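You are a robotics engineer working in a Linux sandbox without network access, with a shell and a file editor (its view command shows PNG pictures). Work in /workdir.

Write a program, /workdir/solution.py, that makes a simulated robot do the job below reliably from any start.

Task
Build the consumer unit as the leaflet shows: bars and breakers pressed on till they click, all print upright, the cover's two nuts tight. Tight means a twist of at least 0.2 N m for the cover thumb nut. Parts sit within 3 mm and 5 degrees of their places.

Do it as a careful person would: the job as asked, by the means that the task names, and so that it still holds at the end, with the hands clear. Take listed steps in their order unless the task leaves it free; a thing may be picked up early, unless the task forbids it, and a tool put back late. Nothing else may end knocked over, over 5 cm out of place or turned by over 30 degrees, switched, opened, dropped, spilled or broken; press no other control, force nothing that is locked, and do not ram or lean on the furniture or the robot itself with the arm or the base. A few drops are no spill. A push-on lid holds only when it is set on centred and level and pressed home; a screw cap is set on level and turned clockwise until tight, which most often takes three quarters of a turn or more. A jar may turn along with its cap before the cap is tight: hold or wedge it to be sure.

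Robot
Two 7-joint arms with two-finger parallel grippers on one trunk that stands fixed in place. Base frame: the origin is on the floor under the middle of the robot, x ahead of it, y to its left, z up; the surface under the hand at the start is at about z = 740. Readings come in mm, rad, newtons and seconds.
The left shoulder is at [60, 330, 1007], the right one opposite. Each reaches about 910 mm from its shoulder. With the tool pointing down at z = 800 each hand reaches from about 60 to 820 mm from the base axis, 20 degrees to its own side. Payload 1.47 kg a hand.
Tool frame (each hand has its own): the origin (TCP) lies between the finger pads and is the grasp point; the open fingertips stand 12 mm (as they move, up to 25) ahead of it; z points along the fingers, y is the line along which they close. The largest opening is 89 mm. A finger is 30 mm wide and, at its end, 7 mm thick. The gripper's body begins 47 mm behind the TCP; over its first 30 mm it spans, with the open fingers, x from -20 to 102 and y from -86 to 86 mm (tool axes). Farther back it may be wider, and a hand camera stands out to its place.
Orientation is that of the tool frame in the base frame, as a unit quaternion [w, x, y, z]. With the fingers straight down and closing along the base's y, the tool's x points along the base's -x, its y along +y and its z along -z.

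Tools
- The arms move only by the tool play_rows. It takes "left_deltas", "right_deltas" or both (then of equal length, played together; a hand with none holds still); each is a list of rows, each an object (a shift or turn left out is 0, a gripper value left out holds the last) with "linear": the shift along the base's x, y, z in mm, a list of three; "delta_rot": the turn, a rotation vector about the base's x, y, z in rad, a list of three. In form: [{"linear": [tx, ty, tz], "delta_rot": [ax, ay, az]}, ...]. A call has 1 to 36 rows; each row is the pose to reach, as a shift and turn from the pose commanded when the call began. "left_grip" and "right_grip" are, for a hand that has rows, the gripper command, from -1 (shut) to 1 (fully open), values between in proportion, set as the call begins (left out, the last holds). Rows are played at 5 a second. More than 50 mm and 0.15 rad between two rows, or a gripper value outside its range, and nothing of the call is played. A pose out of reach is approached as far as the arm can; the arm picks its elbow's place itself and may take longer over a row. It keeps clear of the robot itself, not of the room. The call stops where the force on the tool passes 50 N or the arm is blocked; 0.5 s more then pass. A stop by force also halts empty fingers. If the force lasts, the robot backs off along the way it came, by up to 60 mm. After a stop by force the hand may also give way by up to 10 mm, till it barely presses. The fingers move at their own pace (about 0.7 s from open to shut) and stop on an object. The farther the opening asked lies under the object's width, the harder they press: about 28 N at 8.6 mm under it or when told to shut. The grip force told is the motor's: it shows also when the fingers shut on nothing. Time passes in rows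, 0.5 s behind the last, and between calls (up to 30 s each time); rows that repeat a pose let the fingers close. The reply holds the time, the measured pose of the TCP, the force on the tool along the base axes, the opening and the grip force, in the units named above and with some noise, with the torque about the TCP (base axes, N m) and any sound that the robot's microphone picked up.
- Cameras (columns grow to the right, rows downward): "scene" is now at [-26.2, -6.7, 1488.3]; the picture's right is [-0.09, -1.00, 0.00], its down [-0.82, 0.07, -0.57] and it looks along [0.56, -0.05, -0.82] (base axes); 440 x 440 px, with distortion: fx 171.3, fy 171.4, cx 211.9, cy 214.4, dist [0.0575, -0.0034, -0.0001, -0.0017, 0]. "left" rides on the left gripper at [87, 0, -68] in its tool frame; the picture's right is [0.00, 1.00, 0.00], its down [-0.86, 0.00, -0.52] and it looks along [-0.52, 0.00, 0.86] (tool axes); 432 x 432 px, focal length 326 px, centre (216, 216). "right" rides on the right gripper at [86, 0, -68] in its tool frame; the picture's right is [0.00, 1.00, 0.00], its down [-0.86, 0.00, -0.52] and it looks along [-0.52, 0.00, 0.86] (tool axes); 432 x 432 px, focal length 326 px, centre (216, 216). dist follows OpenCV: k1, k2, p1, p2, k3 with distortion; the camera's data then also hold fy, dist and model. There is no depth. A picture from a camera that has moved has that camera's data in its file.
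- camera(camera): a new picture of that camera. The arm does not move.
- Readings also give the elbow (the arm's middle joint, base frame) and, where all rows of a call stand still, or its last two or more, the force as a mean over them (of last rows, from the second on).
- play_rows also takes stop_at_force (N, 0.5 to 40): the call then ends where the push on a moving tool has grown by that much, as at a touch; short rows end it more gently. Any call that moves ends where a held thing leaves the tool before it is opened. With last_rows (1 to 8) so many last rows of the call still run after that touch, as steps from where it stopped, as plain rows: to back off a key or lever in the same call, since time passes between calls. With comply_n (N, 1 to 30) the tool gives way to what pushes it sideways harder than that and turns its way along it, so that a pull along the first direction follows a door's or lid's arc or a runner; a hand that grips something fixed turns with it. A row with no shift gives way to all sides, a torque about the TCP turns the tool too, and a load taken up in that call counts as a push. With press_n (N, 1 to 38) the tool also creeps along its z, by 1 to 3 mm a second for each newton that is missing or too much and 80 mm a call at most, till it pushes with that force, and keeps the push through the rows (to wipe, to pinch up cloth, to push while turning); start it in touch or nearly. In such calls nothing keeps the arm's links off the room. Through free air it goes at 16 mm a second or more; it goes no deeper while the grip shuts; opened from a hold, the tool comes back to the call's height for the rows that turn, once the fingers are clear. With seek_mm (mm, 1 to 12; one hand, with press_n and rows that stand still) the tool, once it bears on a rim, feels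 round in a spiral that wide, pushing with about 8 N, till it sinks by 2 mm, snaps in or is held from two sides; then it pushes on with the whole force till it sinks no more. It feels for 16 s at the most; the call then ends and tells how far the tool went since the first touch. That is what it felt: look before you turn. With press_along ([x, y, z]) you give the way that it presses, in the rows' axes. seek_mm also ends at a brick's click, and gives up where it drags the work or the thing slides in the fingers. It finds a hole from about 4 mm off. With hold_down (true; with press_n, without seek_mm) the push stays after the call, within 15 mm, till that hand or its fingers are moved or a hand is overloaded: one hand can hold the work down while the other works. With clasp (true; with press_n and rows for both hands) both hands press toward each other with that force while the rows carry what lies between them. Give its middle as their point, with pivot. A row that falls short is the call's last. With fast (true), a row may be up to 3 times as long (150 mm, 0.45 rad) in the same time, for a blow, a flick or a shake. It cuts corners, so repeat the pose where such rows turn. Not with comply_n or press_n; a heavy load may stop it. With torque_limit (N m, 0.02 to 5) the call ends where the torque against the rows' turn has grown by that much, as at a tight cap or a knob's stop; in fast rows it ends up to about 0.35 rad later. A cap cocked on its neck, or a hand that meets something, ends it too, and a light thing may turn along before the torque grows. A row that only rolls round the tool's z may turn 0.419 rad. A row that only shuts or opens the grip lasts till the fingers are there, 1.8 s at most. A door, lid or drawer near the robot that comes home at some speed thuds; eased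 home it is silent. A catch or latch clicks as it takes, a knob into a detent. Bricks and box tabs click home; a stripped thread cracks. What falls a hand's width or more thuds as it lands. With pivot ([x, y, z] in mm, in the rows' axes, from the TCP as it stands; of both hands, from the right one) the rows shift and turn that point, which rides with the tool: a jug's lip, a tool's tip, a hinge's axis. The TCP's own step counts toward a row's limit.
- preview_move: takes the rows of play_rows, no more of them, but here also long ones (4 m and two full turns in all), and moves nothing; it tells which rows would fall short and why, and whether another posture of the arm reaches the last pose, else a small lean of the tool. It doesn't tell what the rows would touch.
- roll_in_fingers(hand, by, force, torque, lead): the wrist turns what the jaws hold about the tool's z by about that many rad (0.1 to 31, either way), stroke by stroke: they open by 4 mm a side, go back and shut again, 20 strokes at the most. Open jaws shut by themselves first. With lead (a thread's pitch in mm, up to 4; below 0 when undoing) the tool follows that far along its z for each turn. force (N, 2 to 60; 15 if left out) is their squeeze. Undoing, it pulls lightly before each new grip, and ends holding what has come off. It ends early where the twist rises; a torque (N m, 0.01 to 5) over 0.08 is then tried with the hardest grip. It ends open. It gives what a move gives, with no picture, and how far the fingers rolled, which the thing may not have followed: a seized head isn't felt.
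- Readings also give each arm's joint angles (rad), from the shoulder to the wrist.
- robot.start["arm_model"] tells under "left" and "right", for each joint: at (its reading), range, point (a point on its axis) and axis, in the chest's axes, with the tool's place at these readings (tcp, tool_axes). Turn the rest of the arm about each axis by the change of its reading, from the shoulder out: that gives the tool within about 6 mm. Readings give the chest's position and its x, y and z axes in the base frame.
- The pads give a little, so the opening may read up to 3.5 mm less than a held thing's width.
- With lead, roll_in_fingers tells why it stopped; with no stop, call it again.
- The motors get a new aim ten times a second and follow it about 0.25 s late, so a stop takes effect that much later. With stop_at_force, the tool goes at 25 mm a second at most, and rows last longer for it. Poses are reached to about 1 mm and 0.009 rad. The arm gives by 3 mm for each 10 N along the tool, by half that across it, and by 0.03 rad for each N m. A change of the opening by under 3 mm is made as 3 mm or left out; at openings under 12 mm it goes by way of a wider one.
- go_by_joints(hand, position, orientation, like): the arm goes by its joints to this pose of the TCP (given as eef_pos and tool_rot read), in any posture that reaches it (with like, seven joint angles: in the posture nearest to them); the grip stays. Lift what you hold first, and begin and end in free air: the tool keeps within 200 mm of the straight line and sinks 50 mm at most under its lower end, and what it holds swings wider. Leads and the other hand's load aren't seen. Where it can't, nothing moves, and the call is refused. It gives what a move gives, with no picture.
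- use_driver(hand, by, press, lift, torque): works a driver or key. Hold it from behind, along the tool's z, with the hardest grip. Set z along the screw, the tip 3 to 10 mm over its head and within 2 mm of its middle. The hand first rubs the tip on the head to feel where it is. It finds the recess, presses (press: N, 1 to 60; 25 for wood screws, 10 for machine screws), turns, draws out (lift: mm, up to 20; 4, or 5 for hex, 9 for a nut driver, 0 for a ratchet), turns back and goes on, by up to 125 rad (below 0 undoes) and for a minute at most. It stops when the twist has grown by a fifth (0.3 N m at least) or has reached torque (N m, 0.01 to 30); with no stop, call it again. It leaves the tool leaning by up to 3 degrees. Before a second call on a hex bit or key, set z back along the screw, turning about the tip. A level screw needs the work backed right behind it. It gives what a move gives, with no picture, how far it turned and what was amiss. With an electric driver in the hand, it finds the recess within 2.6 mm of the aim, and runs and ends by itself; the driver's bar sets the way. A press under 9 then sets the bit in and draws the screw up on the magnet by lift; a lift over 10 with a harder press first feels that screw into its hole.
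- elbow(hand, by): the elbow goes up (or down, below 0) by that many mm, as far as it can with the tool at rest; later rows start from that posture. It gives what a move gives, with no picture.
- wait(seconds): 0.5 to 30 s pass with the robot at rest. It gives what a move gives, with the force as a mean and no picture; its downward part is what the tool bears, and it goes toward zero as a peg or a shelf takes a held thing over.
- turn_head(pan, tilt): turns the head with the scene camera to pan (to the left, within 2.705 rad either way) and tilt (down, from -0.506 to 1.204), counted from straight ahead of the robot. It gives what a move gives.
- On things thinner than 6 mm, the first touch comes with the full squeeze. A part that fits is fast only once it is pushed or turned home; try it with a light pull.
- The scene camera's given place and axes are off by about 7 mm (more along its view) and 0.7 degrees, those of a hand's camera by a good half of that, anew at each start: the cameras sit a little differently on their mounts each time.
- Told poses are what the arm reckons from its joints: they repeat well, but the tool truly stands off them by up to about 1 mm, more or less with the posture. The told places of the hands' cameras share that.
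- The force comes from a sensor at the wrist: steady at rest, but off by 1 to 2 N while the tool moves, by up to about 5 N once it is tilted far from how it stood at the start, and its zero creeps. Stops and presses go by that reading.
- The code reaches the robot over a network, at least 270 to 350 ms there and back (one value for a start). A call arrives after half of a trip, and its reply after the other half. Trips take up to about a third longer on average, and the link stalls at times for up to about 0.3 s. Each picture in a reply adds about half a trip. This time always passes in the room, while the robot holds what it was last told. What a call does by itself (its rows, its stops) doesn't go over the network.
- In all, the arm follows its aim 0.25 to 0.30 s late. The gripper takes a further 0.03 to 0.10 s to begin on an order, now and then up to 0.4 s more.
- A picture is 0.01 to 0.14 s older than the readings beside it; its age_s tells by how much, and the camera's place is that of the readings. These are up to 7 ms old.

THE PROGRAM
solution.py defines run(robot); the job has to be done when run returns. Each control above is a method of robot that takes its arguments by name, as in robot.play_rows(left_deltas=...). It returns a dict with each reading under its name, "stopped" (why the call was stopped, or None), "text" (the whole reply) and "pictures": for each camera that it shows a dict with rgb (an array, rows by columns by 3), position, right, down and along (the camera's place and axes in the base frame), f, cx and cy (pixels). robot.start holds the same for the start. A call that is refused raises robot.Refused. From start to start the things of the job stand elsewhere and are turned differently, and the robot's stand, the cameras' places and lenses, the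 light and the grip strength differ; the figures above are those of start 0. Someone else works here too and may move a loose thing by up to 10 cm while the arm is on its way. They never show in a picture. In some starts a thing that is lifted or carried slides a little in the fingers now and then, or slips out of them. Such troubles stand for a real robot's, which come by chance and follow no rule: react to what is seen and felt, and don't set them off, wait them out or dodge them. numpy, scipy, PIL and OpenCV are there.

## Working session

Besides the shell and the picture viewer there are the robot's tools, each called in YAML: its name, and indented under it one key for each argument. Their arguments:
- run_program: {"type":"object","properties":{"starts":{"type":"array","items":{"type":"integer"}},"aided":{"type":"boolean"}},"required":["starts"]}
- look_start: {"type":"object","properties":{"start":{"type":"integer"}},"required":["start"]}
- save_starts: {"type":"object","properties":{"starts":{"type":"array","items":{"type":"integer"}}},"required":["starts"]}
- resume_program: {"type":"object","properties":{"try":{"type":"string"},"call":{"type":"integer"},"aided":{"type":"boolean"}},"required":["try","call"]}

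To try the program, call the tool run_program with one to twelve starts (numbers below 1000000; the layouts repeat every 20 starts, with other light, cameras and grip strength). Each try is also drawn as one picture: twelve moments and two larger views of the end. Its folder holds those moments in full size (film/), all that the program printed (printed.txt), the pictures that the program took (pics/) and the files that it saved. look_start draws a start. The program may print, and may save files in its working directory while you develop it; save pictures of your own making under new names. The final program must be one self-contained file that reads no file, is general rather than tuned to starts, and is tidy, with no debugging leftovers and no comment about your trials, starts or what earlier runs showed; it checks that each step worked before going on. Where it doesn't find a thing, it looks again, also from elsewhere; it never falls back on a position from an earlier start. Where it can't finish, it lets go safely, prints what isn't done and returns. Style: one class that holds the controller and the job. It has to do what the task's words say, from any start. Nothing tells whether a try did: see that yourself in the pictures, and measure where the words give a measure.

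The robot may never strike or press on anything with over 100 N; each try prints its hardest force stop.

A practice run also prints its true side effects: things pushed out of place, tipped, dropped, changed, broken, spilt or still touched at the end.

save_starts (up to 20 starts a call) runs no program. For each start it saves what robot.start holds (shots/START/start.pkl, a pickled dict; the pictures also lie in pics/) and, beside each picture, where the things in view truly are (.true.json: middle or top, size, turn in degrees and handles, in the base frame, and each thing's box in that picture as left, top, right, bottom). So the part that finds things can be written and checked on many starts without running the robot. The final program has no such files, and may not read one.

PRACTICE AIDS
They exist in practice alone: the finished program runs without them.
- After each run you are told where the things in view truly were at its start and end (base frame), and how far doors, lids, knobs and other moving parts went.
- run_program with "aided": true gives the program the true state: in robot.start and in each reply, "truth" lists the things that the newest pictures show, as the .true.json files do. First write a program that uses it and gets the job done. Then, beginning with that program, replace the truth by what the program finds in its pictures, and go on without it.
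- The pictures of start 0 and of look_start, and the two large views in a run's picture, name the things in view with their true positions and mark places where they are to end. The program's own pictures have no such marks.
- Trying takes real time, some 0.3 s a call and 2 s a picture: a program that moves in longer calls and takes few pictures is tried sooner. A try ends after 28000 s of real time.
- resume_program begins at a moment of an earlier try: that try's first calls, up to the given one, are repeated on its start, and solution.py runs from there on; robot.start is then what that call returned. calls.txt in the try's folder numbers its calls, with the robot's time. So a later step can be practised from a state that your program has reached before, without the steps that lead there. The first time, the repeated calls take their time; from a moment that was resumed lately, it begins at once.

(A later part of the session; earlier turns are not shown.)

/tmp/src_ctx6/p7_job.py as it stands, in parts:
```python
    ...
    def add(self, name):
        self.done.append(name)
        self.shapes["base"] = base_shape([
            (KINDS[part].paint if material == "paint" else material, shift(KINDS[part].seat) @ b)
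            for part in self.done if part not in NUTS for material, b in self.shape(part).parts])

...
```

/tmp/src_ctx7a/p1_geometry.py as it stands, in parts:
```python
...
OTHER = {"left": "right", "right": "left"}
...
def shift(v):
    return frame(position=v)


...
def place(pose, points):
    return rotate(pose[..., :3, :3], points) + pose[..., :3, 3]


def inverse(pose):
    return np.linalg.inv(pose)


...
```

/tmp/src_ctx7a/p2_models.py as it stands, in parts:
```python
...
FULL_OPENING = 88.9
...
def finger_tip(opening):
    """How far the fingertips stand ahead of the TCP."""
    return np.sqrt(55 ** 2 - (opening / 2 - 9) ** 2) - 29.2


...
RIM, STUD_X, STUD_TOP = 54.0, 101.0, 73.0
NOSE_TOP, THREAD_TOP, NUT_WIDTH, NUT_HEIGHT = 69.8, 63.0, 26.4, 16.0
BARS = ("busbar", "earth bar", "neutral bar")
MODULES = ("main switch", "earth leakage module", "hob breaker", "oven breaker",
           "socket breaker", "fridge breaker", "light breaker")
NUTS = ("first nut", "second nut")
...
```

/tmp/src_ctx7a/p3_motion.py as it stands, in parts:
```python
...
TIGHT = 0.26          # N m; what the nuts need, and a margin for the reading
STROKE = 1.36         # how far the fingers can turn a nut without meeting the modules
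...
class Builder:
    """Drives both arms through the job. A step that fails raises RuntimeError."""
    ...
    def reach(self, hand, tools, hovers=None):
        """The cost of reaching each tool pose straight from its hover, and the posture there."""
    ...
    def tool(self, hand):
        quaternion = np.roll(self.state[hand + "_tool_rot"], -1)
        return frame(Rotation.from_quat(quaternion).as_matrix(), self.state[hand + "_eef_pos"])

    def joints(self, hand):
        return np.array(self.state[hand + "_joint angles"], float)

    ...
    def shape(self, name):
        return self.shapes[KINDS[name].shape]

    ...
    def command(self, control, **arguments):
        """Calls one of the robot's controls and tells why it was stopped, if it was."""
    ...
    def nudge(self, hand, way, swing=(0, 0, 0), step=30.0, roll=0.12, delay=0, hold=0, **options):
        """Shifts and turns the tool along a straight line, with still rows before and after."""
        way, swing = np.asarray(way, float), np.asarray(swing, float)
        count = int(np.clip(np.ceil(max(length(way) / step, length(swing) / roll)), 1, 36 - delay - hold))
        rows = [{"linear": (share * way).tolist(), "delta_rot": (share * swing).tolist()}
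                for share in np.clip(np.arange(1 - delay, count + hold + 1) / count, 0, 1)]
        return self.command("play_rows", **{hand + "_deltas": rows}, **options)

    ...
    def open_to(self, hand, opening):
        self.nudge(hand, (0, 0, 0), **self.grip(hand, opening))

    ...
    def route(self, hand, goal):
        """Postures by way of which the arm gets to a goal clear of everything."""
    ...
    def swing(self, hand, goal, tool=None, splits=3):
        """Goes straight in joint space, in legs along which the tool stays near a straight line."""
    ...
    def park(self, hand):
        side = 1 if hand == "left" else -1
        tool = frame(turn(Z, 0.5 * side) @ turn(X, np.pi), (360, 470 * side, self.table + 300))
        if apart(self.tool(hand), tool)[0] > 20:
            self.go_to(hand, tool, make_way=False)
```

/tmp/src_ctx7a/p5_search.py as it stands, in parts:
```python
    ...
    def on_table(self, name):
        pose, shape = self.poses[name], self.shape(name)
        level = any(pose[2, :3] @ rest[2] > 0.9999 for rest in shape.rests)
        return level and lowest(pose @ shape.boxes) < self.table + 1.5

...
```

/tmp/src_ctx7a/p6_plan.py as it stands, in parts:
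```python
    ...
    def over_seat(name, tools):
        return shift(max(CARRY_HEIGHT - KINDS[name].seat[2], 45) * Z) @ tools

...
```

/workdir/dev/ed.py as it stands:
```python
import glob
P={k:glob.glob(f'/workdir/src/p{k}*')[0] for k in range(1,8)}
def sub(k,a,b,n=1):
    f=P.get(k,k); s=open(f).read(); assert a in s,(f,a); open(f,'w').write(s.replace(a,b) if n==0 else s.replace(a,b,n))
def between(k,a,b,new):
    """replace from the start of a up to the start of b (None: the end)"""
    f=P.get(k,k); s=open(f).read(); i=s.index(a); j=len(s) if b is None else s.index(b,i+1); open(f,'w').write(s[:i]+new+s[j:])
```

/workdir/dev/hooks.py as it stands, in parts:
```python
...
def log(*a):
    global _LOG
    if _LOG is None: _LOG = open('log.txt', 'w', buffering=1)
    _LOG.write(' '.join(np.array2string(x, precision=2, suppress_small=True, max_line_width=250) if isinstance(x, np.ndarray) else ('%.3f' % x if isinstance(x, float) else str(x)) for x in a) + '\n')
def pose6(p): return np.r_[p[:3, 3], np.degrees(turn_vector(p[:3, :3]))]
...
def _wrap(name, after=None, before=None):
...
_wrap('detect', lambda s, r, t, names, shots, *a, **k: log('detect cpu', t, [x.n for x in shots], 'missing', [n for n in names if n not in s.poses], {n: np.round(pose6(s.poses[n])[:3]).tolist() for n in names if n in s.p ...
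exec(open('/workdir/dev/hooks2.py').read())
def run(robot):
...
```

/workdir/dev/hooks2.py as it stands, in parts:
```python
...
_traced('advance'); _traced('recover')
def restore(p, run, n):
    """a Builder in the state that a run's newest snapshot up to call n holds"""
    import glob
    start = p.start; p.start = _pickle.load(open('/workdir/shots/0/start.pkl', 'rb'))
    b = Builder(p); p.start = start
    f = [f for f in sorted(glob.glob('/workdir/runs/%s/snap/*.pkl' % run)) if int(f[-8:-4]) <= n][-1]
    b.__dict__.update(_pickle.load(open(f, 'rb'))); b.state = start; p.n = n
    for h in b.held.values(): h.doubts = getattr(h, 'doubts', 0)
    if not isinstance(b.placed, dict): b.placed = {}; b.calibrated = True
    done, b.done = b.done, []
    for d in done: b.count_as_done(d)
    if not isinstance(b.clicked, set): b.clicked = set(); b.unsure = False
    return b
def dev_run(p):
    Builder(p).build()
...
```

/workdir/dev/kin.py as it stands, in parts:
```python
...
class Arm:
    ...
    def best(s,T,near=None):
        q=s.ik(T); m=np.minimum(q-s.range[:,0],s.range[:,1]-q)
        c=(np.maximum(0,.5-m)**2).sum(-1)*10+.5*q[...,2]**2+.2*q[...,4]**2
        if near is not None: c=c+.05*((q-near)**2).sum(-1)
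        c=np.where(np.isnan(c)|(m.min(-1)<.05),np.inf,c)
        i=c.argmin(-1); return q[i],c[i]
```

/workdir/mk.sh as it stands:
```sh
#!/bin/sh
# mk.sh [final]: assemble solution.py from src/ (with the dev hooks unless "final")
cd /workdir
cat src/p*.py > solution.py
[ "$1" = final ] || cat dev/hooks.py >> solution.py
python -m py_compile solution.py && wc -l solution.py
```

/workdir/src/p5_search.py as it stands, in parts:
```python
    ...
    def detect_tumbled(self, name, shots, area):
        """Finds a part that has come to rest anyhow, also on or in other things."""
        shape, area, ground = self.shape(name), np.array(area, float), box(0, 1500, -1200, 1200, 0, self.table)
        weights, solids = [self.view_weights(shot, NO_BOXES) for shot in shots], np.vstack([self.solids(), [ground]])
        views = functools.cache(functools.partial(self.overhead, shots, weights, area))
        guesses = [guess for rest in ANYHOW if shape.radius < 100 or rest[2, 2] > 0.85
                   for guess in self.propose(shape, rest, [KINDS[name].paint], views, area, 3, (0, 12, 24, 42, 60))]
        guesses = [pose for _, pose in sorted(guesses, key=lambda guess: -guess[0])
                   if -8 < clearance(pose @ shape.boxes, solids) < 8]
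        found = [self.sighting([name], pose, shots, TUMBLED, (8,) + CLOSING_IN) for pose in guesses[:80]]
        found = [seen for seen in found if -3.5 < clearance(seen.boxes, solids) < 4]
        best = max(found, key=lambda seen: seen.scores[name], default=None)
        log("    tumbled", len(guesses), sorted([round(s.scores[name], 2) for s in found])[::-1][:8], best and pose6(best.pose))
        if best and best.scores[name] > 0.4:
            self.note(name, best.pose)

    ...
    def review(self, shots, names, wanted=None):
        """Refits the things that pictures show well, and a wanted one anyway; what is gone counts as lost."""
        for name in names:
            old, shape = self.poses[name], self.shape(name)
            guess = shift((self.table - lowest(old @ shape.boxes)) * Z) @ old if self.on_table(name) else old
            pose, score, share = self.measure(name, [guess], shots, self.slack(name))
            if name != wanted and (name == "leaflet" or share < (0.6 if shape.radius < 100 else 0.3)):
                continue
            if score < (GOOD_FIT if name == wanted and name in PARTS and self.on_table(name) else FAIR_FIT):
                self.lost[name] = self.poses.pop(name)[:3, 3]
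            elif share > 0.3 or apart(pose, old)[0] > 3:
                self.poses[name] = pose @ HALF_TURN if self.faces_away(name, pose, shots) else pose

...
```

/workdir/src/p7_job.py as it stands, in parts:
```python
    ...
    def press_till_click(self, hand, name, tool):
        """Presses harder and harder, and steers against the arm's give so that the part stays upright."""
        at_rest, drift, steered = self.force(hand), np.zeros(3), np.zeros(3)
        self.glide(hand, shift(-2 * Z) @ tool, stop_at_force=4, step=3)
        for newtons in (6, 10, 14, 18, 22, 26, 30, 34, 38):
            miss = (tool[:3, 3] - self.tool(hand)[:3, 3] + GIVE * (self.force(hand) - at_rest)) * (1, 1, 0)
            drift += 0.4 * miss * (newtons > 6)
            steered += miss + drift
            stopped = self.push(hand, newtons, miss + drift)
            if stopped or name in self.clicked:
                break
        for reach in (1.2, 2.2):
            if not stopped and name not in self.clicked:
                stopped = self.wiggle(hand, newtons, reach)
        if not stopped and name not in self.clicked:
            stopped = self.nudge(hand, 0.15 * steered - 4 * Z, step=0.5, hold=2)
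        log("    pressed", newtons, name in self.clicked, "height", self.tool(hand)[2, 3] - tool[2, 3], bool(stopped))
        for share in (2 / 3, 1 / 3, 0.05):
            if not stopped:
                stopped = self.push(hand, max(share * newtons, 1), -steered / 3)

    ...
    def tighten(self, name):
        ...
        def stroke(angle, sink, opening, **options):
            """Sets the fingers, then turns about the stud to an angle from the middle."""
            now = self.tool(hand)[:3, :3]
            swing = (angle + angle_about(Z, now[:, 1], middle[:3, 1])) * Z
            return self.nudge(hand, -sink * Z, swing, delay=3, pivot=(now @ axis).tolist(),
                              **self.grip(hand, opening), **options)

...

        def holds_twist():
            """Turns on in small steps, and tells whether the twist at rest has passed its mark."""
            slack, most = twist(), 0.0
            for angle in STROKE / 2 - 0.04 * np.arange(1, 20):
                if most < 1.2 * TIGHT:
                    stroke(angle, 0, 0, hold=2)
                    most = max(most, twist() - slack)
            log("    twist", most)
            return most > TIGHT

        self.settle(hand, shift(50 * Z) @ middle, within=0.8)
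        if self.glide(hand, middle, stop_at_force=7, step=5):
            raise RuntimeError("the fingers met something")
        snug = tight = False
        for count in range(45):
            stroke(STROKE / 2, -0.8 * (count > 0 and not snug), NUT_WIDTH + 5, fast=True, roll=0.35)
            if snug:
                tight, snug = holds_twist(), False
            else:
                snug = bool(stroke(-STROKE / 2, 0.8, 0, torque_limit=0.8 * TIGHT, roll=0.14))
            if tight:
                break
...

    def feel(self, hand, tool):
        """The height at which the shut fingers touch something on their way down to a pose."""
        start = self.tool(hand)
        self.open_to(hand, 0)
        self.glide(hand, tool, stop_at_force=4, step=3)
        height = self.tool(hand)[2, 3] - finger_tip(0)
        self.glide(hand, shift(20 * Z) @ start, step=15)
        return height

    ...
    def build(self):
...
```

```bash
cd /workdir; python - <<'E'
import sys; sys.path.insert(0,'dev')
from ed import *
sub(5,'''            if name != wanted and (name == "leaflet"''','''            if name in NUTS and self.on_table(name):
                pose[:3, :3] = old[:3, :3]   # it is round, so its turn means nothing
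            if name != wanted and (name == "leaflet"''')
sub(5,'''        log("    tumbled", len(guesses), sorted([round(s.scores[name], 2) for s in found])[::-1][:8], best and pose6(best.pose))
''','')
sub(7,'''        log("    pressed", newtons, name in self.clicked, "height", self.tool(hand)[2, 3] - tool[2, 3], bool(stopped))
''','')
sub(7,'''        def holds_twist():
            """Turns on in small steps, and tells whether the twist at rest has passed its mark."""
''','''        def final_twist():
            """Turns on in small steps, and gives the most twist that the nut holds at rest."""
''')
sub(7,'''            log("    twist", most)
            return most > TIGHT
''','''            return most
''')
between(7,'''        snug = tight = False''','''    def feel(self''','''        snug, held = False, 0.0
        for count in range(45):
            stroke(STROKE / 2, -0.8 * (count > 0 and not snug), NUT_WIDTH + 5, fast=True, roll=0.35)
            if snug:
                held, snug = final_twist(), False
            else:
                snug = bool(stroke(-STROKE / 2, 0.8, 0, torque_limit=0.8 * TIGHT, roll=0.14))
            if held > TIGHT:
                break
        stroke(0, 0, NUT_WIDTH + 5)
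        self.nudge(hand, 30 * Z, step=15)
        lift = finger_tip(0) - finger_tip(NUT_WIDTH) + 6.5
        top = self.feel(hand, self.poses["base"] @ shift(lift * Z) @ holds[index])
        if held <= TIGHT or top > self.table + RIM + 3 + NUT_HEIGHT + 1.5:
            raise RuntimeError("it does not turn down tight")
        print(f"The {name} is tight at {held:.2f} N m.")

''')
E
cat >> dev/hooks2.py <<'E'
E
python - <<'E'
s=open('/workdir/dev/hooks2.py').read()
s=s.replace("def restore(","""_wrap('press_till_click', lambda s, r, t, hand, name, tool: log('    pressed', name, name in s.clicked))
_wrap('detect_tumbled', lambda s, r, t, name, *a: log('    tumbled', name, 'cpu', t, pose6(s.poses[name]) if name in s.poses else 'NOT FOUND'))
def restore(""").replace("    return b\ndef dev_run","    b.__dict__.setdefault('ruled_out', [])\n    return b\ndef dev_run")
open('/workdir/dev/hooks2.py','w').write(s)
E
cat > dev/hooks3.py <<'E'
# chaos: drop parts on their way to the seat, to practise the recovery
def dev_run(p):
    b = Builder(p); rng = np.random.default_rng(int(abs(p.start['left_eef_pos'][0]) * 10)); dropped = set()
    chosen = set(rng.choice(BARS, 1)) | set(rng.choice(MODULES, 1)) | set(rng.choice(NUTS, 1)) | ({'cover'} if rng.random() < 0.4 else set())
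    seat = Builder.seat
    def chaos(self, hand, where):
        held = self.held[hand]; name = held.name
        if name in chosen and name not in dropped:
            dropped.add(name)
            goal = self.poses['base'] @ where @ inverse(held.pose); over = self.over_seat(name, goal)
            posture = self.reach(hand, goal[None], over[None])[1][0]; u = rng.uniform(0.55, 1.0)
            self.park(OTHER[hand]); route = [self.joints(hand)] + self.route(hand, posture)
            for via in route[1:-1]: self.swing(hand, via)
            self.swing(hand, route[-2] + u * (route[-1] - route[-2]))
            log('TROUBLE CHAOS drop', name, 'u %.2f' % u, 'at', place(inverse(self.poses['base']) @ self.tool(hand) @ held.pose, self.shape(name).centre).round())
            self.open_to(hand, min(held.grasp.widths[0] + 12, FULL_OPENING)); self.open_to(hand, 0)
            self.command('wait', seconds=1)
        return seat(self, hand, where)
    Builder.seat = chaos
    b.build()
E
./mk.sh; grep -n "log(" src/*; awk 'length>120{print FILENAME": "FNR": "length}' src/*
```

```text
2019 solution.py
src/p4_vision.py:156:            match[paint] = np.exp(np.log(np.maximum(fits, 0.01)).mean())
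src/p4_vision.py:174:            logs = cv2.log(view + 0.2)
src/p4_vision.py: 249: 122
src/p5_search.py: 37: 123
src/p6_plan.py: 143: 124
```

run_program:
  starts: [120,121,122,124,125,126,128,130]
  aided: true

```text
start 120: the program ran to its end; ended at 3355 s after 1714 calls; force stops 0; side effects: none; picture: runs/028_start120/film.png
truly, at the start (base frame, mm): consumer unit base middle [515.0, -100.0, 776.0], turned -90.0 degrees; consumer unit cover middle [402.0, -367.0, 750.0], turned 16.0 degrees; neutral terminal bar middle [290.0, -139.0, 747.0], turned 89.0 degrees; earth terminal bar middle [351.0, -159.0, 747.0], turned -29.0 degrees; insulated busbar middle [459.0, 127.0, 746.0], turned -97.0 degrees; main switch module middle [308.0, 359.0, 758.0], turned 178.0 degrees; earth leakage module middle [385.0, 202.0, 758.0], turned -179.0 degrees; hob breaker module middle [563.0, 136.0, 749.0], turned -36.0 degrees; oven breaker module middle [478.0, 360.0, 749.0], turned -93.0 degrees; socket breaker module middle [338.0, 81.0, 749.0], turned -148.0 degrees; fridge breaker module middle [299.0, 181.0, 749.0], turned -18.0 degrees; light breaker module middle [689.0, 16.0, 749.0], turned 88.0 degrees; cover thumb nut middle [709.0, -295.0, 748.0], turned -144.0 degrees; cover thumb nut middle [620.0, -461.0, 748.0], turned -85.0 degrees
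truly, at the end (base frame, mm): consumer unit base middle [514.0, -100.0, 776.0], turned -90.0 degrees; consumer unit cover middle [402.0, -367.0, 750.0], turned 16.0 degrees; neutral terminal bar middle [572.0, -48.0, 757.0], turned -90.0 degrees; earth terminal bar middle [572.0, -152.0, 757.0], turned -90.0 degrees; insulated busbar middle [459.0, -100.0, 757.0], turned 90.0 degrees; main switch module middle [506.0, -164.0, 783.0], turned -90.0 degrees; earth leakage module middle [506.0, -128.0, 783.0], turned -90.0 degrees; hob breaker module middle [506.0, -76.0, 782.0], turned -88.0 degrees; oven breaker module middle [478.0, 360.0, 749.0], turned -93.0 degrees; socket breaker module middle [338.0, 81.0, 749.0], turned -148.0 degrees; fridge breaker module middle [299.0, 181.0, 749.0], turned -18.0 degrees; light breaker module middle [689.0, 16.0, 749.0], turned 88.0 degrees; cover thumb nut middle [709.0, -295.0, 748.0], turned -144.0 degrees; cover thumb nut middle [620.0, -461.0, 748.0], turned -85.0 degrees
Stopped at the hob breaker: the hob breaker is no longer where it was. Not done: hob breaker, oven breaker, socket breaker, fridge breaker, light breaker, cover, first nut, second nut.

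start 121: the program ran to its end; ended at 1481 s after 793 calls; force stops 0; side effects: none; picture: runs/028_start121/film.png
truly, at the start (base frame, mm): consumer unit base middle [541.0, -105.0, 776.0], turned 12.0 degrees; consumer unit cover middle [388.0, -369.0, 750.0], turned -90.0 degrees; neutral terminal bar middle [352.0, 131.0, 747.0], turned 100.0 degrees; earth terminal bar middle [302.0, -9.0, 753.0], turned -87.0 degrees; insulated busbar middle [365.0, -88.0, 753.0], turned -95.0 degrees; main switch module middle [539.0, 202.0, 758.0], turned -134.0 degrees; earth leakage module middle [620.0, 82.0, 758.0], turned 86.0 degrees; hob breaker module middle [371.0, 389.0, 749.0], turned -39.0 degrees; oven breaker module middle [315.0, 239.0, 749.0], turned 25.0 degrees; socket breaker module middle [384.0, 271.0, 749.0], turned -65.0 degrees; fridge breaker module middle [561.0, 353.0, 749.0], turned 22.0 degrees; light breaker module middle [475.0, 154.0, 749.0], turned -88.0 degrees; cover thumb nut middle [621.0, -482.0, 748.0], turned -55.0 degrees; cover thumb nut middle [613.0, -315.0, 748.0], turned 42.0 degrees
truly, at the end (base frame, mm): consumer unit base middle [541.0, -105.0, 776.0], turned 12.0 degrees; consumer unit cover middle [388.0, -369.0, 750.0], turned -90.0 degrees; neutral terminal bar middle [478.0, -59.0, 757.0], turned 12.0 degrees; earth terminal bar middle [580.0, -38.0, 757.0], turned -168.0 degrees; insulated busbar middle [552.0, -159.0, 757.0], turned -168.0 degrees; main switch module middle [600.0, -101.0, 782.0], turned 12.0 degrees; earth leakage module middle [620.0, 82.0, 758.0], turned 86.0 degrees; hob breaker module middle [371.0, 389.0, 749.0], turned -39.0 degrees; oven breaker module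 middle [315.0, 239.0, 749.0], turned 25.0 degrees; socket breaker module middle [384.0, 271.0, 749.0], turned -65.0 degrees; fridge breaker module middle [561.0, 353.0, 749.0], turned 22.0 degrees; light breaker module middle [474.0, 154.0, 749.0], turned -93.0 degrees; cover thumb nut middle [621.0, -482.0, 748.0], turned -55.0 degrees; cover thumb nut middle [613.0, -315.0, 748.0], turned 42.0 degrees
Stopped at the main switch: it does not stand in its place. Not done: main switch, earth leakage module, hob breaker, oven breaker, socket breaker, fridge breaker, light breaker, cover, first nut, second nut.

start 122: the program ran to its end; ended at 2692 s after 1383 calls; force stops 0; side effects: none; picture: runs/028_start122/film.png
truly, at the start (base frame, mm): consumer unit base middle [441.0, -100.0, 776.0], turned -91.0 degrees; consumer unit cover middle [364.0, -413.0, 750.0], turned -101.0 degrees; neutral terminal bar middle [288.0, -61.0, 747.0], turned 87.0 degrees; earth terminal bar middle [247.0, 51.0, 747.0], turned 129.0 degrees; insulated busbar middle [233.0, -123.0, 746.0], turned 95.0 degrees; main switch module middle [378.0, 103.0, 758.0], turned 102.0 degrees; earth leakage module middle [421.0, 350.0, 758.0], turned -159.0 degrees; hob breaker module middle [233.0, 230.0, 749.0], turned -135.0 degrees; oven breaker module middle [434.0, 228.0, 749.0], turned 128.0 degrees; socket breaker module middle [496.0, 106.0, 749.0], turned -29.0 degrees; fridge breaker module middle [560.0, 220.0, 749.0], turned -10.0 degrees; light breaker module middle [350.0, 231.0, 749.0], turned 63.0 degrees; cover thumb nut middle [541.0, -303.0, 748.0], turned 125.0 degrees; cover thumb nut middle [665.0, -326.0, 748.0], turned 133.0 degrees
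truly, at the end (base frame, mm): 
The first nut is tight at 0.39 N m.
Stopped at the second nut: there is no place to put it down. Not done: second nut.

start 124: the program ran to its end; ended at 2017 s after 1106 calls; force stops 0; side effects: none; picture: runs/028_start124/film.png
truly, at the start (base frame, mm): consumer unit base middle [452.0, -6.0, 776.0], turned -87.0 degrees; consumer unit cover middle [366.0, -365.0, 750.0], turned 27.0 degrees; neutral terminal bar middle [483.0, -178.0, 747.0], turned 161.0 degrees; earth terminal bar middle [250.0, 93.0, 747.0], turned -53.0 degrees; insulated busbar middle [323.0, 45.0, 753.0], turned -89.0 degrees; main switch module middle [272.0, 221.0, 758.0], turned 128.0 degrees; earth leakage module middle [613.0, -62.0, 758.0], turned 155.0 degrees; hob breaker module middle [433.0, 405.0, 749.0], turned -59.0 degrees; oven breaker module middle [613.0, 317.0, 749.0], turned 31.0 degrees; socket breaker module middle [387.0, 228.0, 749.0], turned 162.0 degrees; fridge breaker module middle [317.0, 501.0, 749.0], turned 177.0 degrees; light breaker module middle [317.0, 376.0, 749.0], turned 96.0 degrees; cover thumb nut middle [312.0, -181.0, 748.0], turned 93.0 degrees; cover thumb nut middle [597.0, -273.0, 748.0], turned 162.0 degrees; leaflet middle [782.0, -37.0, 873.0], turned -91.0 degrees
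truly, at the end (base frame, mm): consumer unit base middle [453.0, -7.0, 776.0], turned -87.0 degrees; consumer unit cover middle [460.0, -42.0, 823.0], turned -79.0 degrees; insulated busbar middle [397.0, -10.0, 757.0], turned 93.0 degrees; main switch module middle [448.0, -70.0, 782.0], turned -87.0 degrees; earth leakage module middle [446.0, -34.0, 783.0], turned -86.0 degrees; hob breaker module middle [444.0, -7.0, 783.0], turned -87.0 degrees; oven breaker module middle [444.0, 11.0, 783.0], turned -87.0 degrees; socket breaker module middle [443.0, 29.0, 782.0], turned -87.0 degrees; cover thumb nut middle [312.0, -181.0, 748.0], turned 93.0 degrees; cover thumb nut middle [597.0, -273.0, 748.0], turned 162.0 degrees
Stopped at the cover: the cover is not found. Not done: cover, first nut, second nut.

start 125: the program ran to its end; ended at 2148 s after 1083 calls; force stops 0; side effects: none; picture: runs/028_start125/film.png
truly, at the start (base frame, mm): consumer unit base middle [556.0, -68.0, 776.0], turned -86.0 degrees; consumer unit cover middle [478.0, -458.0, 750.0], turned -8.0 degrees; neutral terminal bar middle [376.0, 94.0, 747.0], turned 75.0 degrees; earth terminal bar middle [396.0, -261.0, 747.0], turned -165.0 degrees; insulated busbar middle [382.0, -45.0, 753.0], turned -103.0 degrees; main switch module middle [475.0, 130.0, 758.0], turned -19.0 degrees; earth leakage module middle [713.0, 124.0, 758.0], turned -179.0 degrees; hob breaker module middle [408.0, 429.0, 749.0], turned 7.0 degrees; oven breaker module middle [340.0, 242.0, 749.0], turned -178.0 degrees; socket breaker module middle [638.0, 240.0, 749.0], turned -129.0 degrees; fridge breaker module middle [492.0, 281.0, 749.0], turned -173.0 degrees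; light breaker module middle [612.0, 126.0, 749.0], turned -78.0 degrees; cover thumb nut middle [539.0, -282.0, 748.0], turned -135.0 degrees; cover thumb nut middle [700.0, -283.0, 748.0], turned -1.0 degrees
truly, at the end (base frame, mm): consumer unit base middle [556.0, -68.0, 776.0], turned -86.0 degrees; consumer unit cover middle [556.0, -68.0, 804.0], turned -86.0 degrees; main switch module middle [553.0, -132.0, 782.0], turned -86.0 degrees; earth leakage module middle [550.0, -95.0, 782.0], turned -86.0 degrees; hob breaker module middle [548.0, -68.0, 783.0], turned -86.0 degrees; oven breaker module middle [547.0, -50.0, 782.0], turned -86.0 degrees; socket breaker module middle [546.0, -32.0, 782.0], turned -86.0 degrees; fridge breaker module middle [545.0, -14.0, 783.0], turned -86.0 degrees; light breaker module middle [543.0, 3.0, 783.0], turned -86.0 degrees; cover thumb nut middle [549.0, 33.0, 805.0], turned -133.0 degrees; cover thumb nut middle [564.0, -168.0, 805.0], turned -38.0 degrees
The first nut is tight at 0.41 N m.
The second nut is tight at 0.32 N m.

start 126: the program ran to its end; ended at 1617 s after 900 calls; force stops 1, the hardest at 50 N; side effects: fb nut0 is still touched; picture: runs/028_start126/film.png
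truly, at the start (base frame, mm): consumer unit base middle [500.0, -24.0, 776.0], turned -87.0 degrees; consumer unit cover middle [502.0, -381.0, 750.0], turned -1.0 degrees; neutral terminal bar middle [350.0, -77.0, 747.0], turned 87.0 degrees; earth terminal bar middle [342.0, 77.0, 747.0], turned 62.0 degrees; insulated busbar middle [301.0, -163.0, 746.0], turned -87.0 degrees; main switch module middle [593.0, 196.0, 758.0], turned 69.0 degrees; earth leakage module middle [310.0, 229.0, 758.0], turned -32.0 degrees; hob breaker module middle [480.0, 264.0, 749.0], turned 180.0 degrees; oven breaker module middle [582.0, 336.0, 775.0], turned 57.0 degrees; socket breaker module middle [444.0, 422.0, 749.0], turned 98.0 degrees; fridge breaker module middle [450.0, 149.0, 749.0], turned 94.0 degrees; light breaker module middle [646.0, -93.0, 749.0], turned 178.0 degrees; cover thumb nut middle [703.0, -276.0, 748.0], turned -118.0 degrees; cover thumb nut middle [559.0, -235.0, 748.0], turned 131.0 degrees; leaflet middle [819.0, 3.0, 873.0], turned -95.0 degrees
truly, at the end (base frame, mm): consumer unit base middle [500.0, -24.0, 776.0], turned -87.0 degrees; consumer unit cover middle [500.0, -25.0, 804.0], turned -87.0 degrees; main switch module middle [495.0, -88.0, 783.0], turned -87.0 degrees; earth leakage module middle [494.0, -52.0, 782.0], turned -87.0 degrees; hob breaker module middle [492.0, -25.0, 783.0], turned -87.0 degrees; oven breaker module middle [491.0, -7.0, 783.0], turned -87.0 degrees; socket breaker module middle [491.0, 11.0, 783.0], turned -87.0 degrees; fridge breaker module middle [490.0, 29.0, 783.0], turned -87.0 degrees; light breaker module middle [489.0, 47.0, 782.0], turned -87.0 degrees; cover thumb nut middle [352.0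, -466.0, 1019.0], turned -60.0 degrees; cover thumb nut middle [559.0, -235.0, 748.0], turned 131.0 degrees
Stopped at the first nut: there is no place to put it down. Not done: first nut, second nut.

start 128: the program ran to its end; ended at 714 s after 405 calls; force stops 0; side effects: none; picture: runs/028_start128/film.png
truly, at the start (base frame, mm): consumer unit base middle [588.0, -51.0, 776.0], turned -19.0 degrees; consumer unit cover middle [460.0, -373.0, 750.0], turned -84.0 degrees; neutral terminal bar middle [351.0, -152.0, 747.0], turned -75.0 degrees; earth terminal bar middle [355.0, 10.0, 747.0], turned -137.0 degrees; insulated busbar middle [418.0, -50.0, 753.0], turned -90.0 degrees; main switch module middle [372.0, 113.0, 758.0], turned 109.0 degrees; earth leakage module middle [683.0, 165.0, 758.0], turned -72.0 degrees; hob breaker module middle [608.0, 346.0, 749.0], turned -141.0 degrees; oven breaker module middle [515.0, 216.0, 749.0], turned -155.0 degrees; socket breaker module middle [393.0, 214.0, 749.0], turned -93.0 degrees; fridge breaker module middle [562.0, 129.0, 749.0], turned -53.0 degrees; light breaker module middle [530.0, 468.0, 749.0], turned 34.0 degrees; cover thumb nut middle [616.0, -305.0, 748.0], turned -73.0 degrees; cover thumb nut middle [642.0, -232.0, 748.0], turned -177.0 degrees
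truly, at the end (base frame, mm): consumer unit base middle [588.0, -51.0, 776.0], turned -19.0 degrees; consumer unit cover middle [460.0, -373.0, 750.0], turned -84.0 degrees; neutral terminal bar middle [584.0, 40.0, 757.0], turned -21.0 degrees; earth terminal bar middle [656.0, -13.0, 757.0], turned 161.0 degrees; insulated busbar middle [570.0, -103.0, 757.0], turned -19.0 degrees; main switch module middle [372.0, 113.0, 758.0], turned 109.0 degrees; earth leakage module middle [683.0, 165.0, 758.0], turned -72.0 degrees; hob breaker module middle [608.0, 346.0, 749.0], turned -141.0 degrees; oven breaker module middle [515.0, 216.0, 749.0], turned -155.0 degrees; socket breaker module middle [393.0, 214.0, 749.0], turned -93.0 degrees; fridge breaker module middle [562.0, 129.0, 749.0], turned -53.0 degrees; light breaker module middle [530.0, 468.0, 749.0], turned 34.0 degrees; cover thumb nut middle [616.0, -305.0, 748.0], turned -73.0 degrees; cover thumb nut middle [642.0, -232.0, 748.0], turned -177.0 degrees
Stopped at the neutral bar: no hand can get at it. Not done: neutral bar, main switch, earth leakage module, hob breaker, oven breaker, socket breaker, fridge breaker, light breaker, cover, first nut, second nut.

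start 130: the program ran to its end; ended at 3002 s after 1641 calls; force stops 3, the hardest at 50 N; side effects: none; picture: runs/028_start130/film.png
truly, at the start (base frame, mm): consumer unit base middle [453.0, -122.0, 776.0], turned -83.0 degrees; consumer unit cover middle [406.0, -458.0, 750.0], turned -63.0 degrees; neutral terminal bar middle [473.0, 70.0, 747.0], turned -111.0 degrees; earth terminal bar middle [266.0, 93.0, 747.0], turned -66.0 degrees; insulated busbar middle [292.0, -158.0, 753.0], turned -92.0 degrees; main switch module middle [469.0, 228.0, 758.0], turned -150.0 degrees; earth leakage module middle [568.0, 75.0, 758.0], turned 163.0 degrees; hob breaker module middle [223.0, 208.0, 749.0], turned -178.0 degrees; oven breaker module middle [375.0, 87.0, 749.0], turned 135.0 degrees; socket breaker module middle [326.0, 245.0, 775.0], turned -154.0 degrees; fridge breaker module middle [338.0, 354.0, 749.0], turned -67.0 degrees; light breaker module middle [614.0, 191.0, 749.0], turned 16.0 degrees; cover thumb nut middle [579.0, -309.0, 748.0], turned 6.0 degrees; cover thumb nut middle [714.0, -417.0, 748.0], turned 55.0 degrees; leaflet middle [786.0, -105.0, 873.0], turned -98.0 degrees
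truly, at the end (base frame, mm): consumer unit base middle [453.0, -122.0, 776.0], turned -83.0 degrees; consumer unit cover middle [452.0, -122.0, 804.0], turned -84.0 degrees; main switch module middle [452.0, -187.0, 783.0], turned -83.0 degrees; earth leakage module middle [448.0, -151.0, 783.0], turned -83.0 degrees; hob breaker module middle [445.0, -124.0, 783.0], turned -83.0 degrees; oven breaker module middle [443.0, -106.0, 783.0], turned -83.0 degrees; socket breaker module middle [441.0, -88.0, 783.0], turned -83.0 degrees; fridge breaker module middle [439.0, -70.0, 783.0], turned -83.0 degrees; light breaker module middle [437.0, -52.0, 783.0], turned -83.0 degrees; cover thumb nut middle [579.0, -309.0, 748.0], turned 6.0 degrees; cover thumb nut middle [464.0, -222.0, 805.0], turned 110.0 degrees
Stopped at the first nut: the first nut is no longer where it was. Not done: first nut, second nut.
```

```bash
cd /workdir
cat > dev/dg.sh <<'E'
#!/bin/sh
# dg.sh run start from to : log digest without plain moves
awk -v a=$3 -v b=$4 '{if(match($0,/#[0-9]+|@[0-9]+/)){n=substr($0,RSTART+1,RLENGTH-1)+0}} n>=a&&n<=b' /workdir/runs/$1_start$2/log.txt | grep -v -E "^  #[0-9]+ (t|shot)" | grep -v -E "${X:-measure (leaflet|base)|detect cpu}" | cut -c1-${W:-150}
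E
chmod +x dev/dg.sh; for d in runs/028_*; do echo "## ${d: -3}"; awk '/^==/{match($0,/@[0-9]+/);n=substr($0,RSTART,RLENGTH)} /TROUBLE/{sub(/TROUBLE (advance )?/,""); print n, $0}' $d/log.txt | cut -c1-90 | awk '{k=$0; sub(/^[^ ]+ /,"",k); if(k==p){c++}else{if(c)printf " x%d",c+1; printf "\n%s",$0; c=0} p=k} END{if(c)printf " x%d",c+1; print ""}' | tr '\n' ';'; echo; done
```

```text
## 120
;@154 CHAOS drop earth bar u 0.67 at [-51.  48. 118.];@154 it slipped out of the fingers;@469 CHAOS drop hob breaker u 0.69 at [-23.  -8. 138.];@469 it slipped out of the fingers;@585 it does not stand in its place;@628 the hob breaker is no longer where it was;@769 it does not stand in its place;@812 the hob breaker is no longer where it was;@830 it does not stand in its place;@981 the hob breaker is no longer where it was x3;@1333 it does not stand in its place;@1376 the hob breaker is no longer where it was x3;
## 121
;@204 CHAOS drop neutral bar u 0.59 at [-68. 213.  84.];@204 it slipped out of the fingers;@232 it cannot be made out in the fingers x2;@449 it does not stand in its place x13;
## 122
;@219 CHAOS drop neutral bar u 0.68 at [-66.  58. 127.];@219 it slipped out of the fingers;@593 posture [ 0.81  0.33  0.02  1.91  0.14  0.57 -0.34];@593 the arm was stopped: stopped (right hand): the held thing left the tool; the commande;@595 it slipped out of the fingers;@704 CHAOS drop socket breaker u 0.83 at [-63.   5. 125.];@704 it slipped out of the fingers x2;@794 it does not stand in its place;@810 the fridge breaker is no longer where it was;@1078 CHAOS drop cover u 0.72 at [101.   4. 106.];@1078 it slipped out of the fingers;@1355 CHAOS drop second nut u 0.81 at [-59.  57. 116.];@1355 it slipped out of the fingers;@1382 there is no place to put it down x12;
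## 124
;@153 CHAOS drop earth bar u 0.57 at [-58.  26. 147.];@153 it slipped out of the fingers;@420 it does not stand in its place;@513 CHAOS drop hob breaker u 0.63 at [-35.  64. 156.];@513 it slipped out of the fingers;@897 CHAOS drop cover u 0.93 at [ 35.   3. 108.];@897 it slipped out of the fingers;@900 the cover is not found x3;
## 125
;@138 CHAOS drop earth bar u 0.85 at [  3.  51. 107.];@138 it slipped out of the fingers;@379 CHAOS drop earth leakage module u 0.85 at [ 18. -15. 128.];@379 it slipped out of the fingers;@861 CHAOS drop first nut u 0.84 at [117.  24. 116.];@861 it slipped out of the fingers;
## 126
;@150 CHAOS drop earth bar u 0.82 at [27. 64. 98.];@150 it slipped out of the fingers;@435 it is the other way round x2;@661 CHAOS drop fridge breaker u 0.95 at [-59.  -7. 125.];@661 it slipped out of the fingers;@872 CHAOS drop first nut u 0.93 at [106.  15. 118.];@872 it slipped out of the fingers;@899 there is no place to put it down x12;
## 128
;@104 the main switch is no longer where it was;@218 CHAOS drop neutral bar u 0.71 at [-37.  81.  92.];@218 it slipped out of the fingers;@299 no hand can get at it x12;
## 130
;@210 CHAOS drop neutral bar u 0.95 at [-64.  60. 103.];@210 it slipped out of the fingers;@598 the arm was stopped: stopped (right hand): the held thing left the tool; the commande;@598 recover it slipped out of the fingers;@642 CHAOS drop fridge breaker u 0.61 at [-111.   14.  155.];@642 it slipped out of the fingers;@784 posture [ 0.6  -0.04  0.16  2.19  0.07  0.98 -1.  ];@784 it slipped out of the fingers;@984 CHAOS drop first nut u 0.70 at [146.  89. 129.];@984 it slipped out of the fingers;@1027 it does not stand in its place x8;@1559 the first nut is no longer where it was;@1574 it does not stand in its place x2;@1635 the first nut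 is no longer where it was;
```

```bash
cd /workdir; python - <<'E'
import glob,re,numpy as np
n=0
for run in sorted(glob.glob('runs/02[1-8]_*')):
    try: L=open(run+'/log.txt').read().splitlines()
    except: continue
    base=None; tg=None; part=None; path=0; last=None; picks=0
    for i,l in enumerate(L):
        m=re.match(r'calibrated.*base \[(.*?)\]',l)
        if m: base=np.array(m[1].split(),float)
        if l.startswith('== pick'): part=l.split(None,3)[3][:-3]
        m=re.match(r'  #(\d+) t(\d+) (\w) (\w+).*-> \[(.*?)\]',l)
        if m: t=int(m[2]); pos=np.array(eval(m[5]))
        if 'gripped off' in l: tg=t; p0=pos
        if m and 'held thing left' in l and tg and t-tg<200 and 'left the tool' not in L[i-1]:
            a=np.radians(base[5]); d=pos[:2]-base[:2]; loc=np.array([d@(np.cos(a),np.sin(a)),d@(-np.sin(a),np.cos(a))])
            print(run[5:],'%-21s'%part,m[4],'after %3d s'%(t-tg),'dist %3.0f'%np.linalg.norm(pos-p0),'height %3.0f'%(pos[2]-740),'base',loc.round(),'OVER' if (abs(loc)<(135,115)).all() else '')
E
```

```text
021_start60 fridge breaker        go_b after  13 s dist 204 height 154 base [-253.  -94.] 
021_start77 neutral bar           play after  18 s dist 292 height  88 base [-52.  58.] OVER
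021_start77 main switch           go_b after  14 s dist 194 height 174 base [-88.  19.] OVER
021_start77 oven breaker          play after   6 s dist  91 height 113 base [-287. -201.] 
021_start77 light breaker         go_b after  42 s dist 596 height 295 base [ 352. -126.] 
024_start73 main switch           play after   6 s dist  62 height 102 base [ 62. -10.] OVER
024_start73 earth leakage module  play after   5 s dist  46 height  87 base [25. -7.] OVER
025_start88 first nut             play after   5 s dist  70 height 103 base [ 111. -153.] 
025_start94 socket breaker        play after   4 s dist  25 height  46 base [-287.   -1.] 
025_start94 light breaker         play after   6 s dist  73 height  94 base [-458.  -26.] 
025_start98 earth leakage module  go_b after  11 s dist 119 height 186 base [-58.   2.] OVER
025_start99 light breaker         go_b after  13 s dist 102 height 207 base [-40. -95.] OVER
027_start113 neutral bar           play after   7 s dist  92 height 116 base [-19. 200.] 
028_start122 oven breaker          go_b after  12 s dist 126 height 145 base [-283.   10.] 
028_start122 fridge breaker        play after   6 s dist  81 height 102 base [-327.   84.] 
028_start122 second nut            go_b after  12 s dist 502 height 300 base [368. -69.] 
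028_start130 fridge breaker        go_b after  15 s dist 157 height 122 base [-386.    8.] 
028_start130 light breaker         go_b after  12 s dist 159 height 181 base [-145.  -49.] 
```

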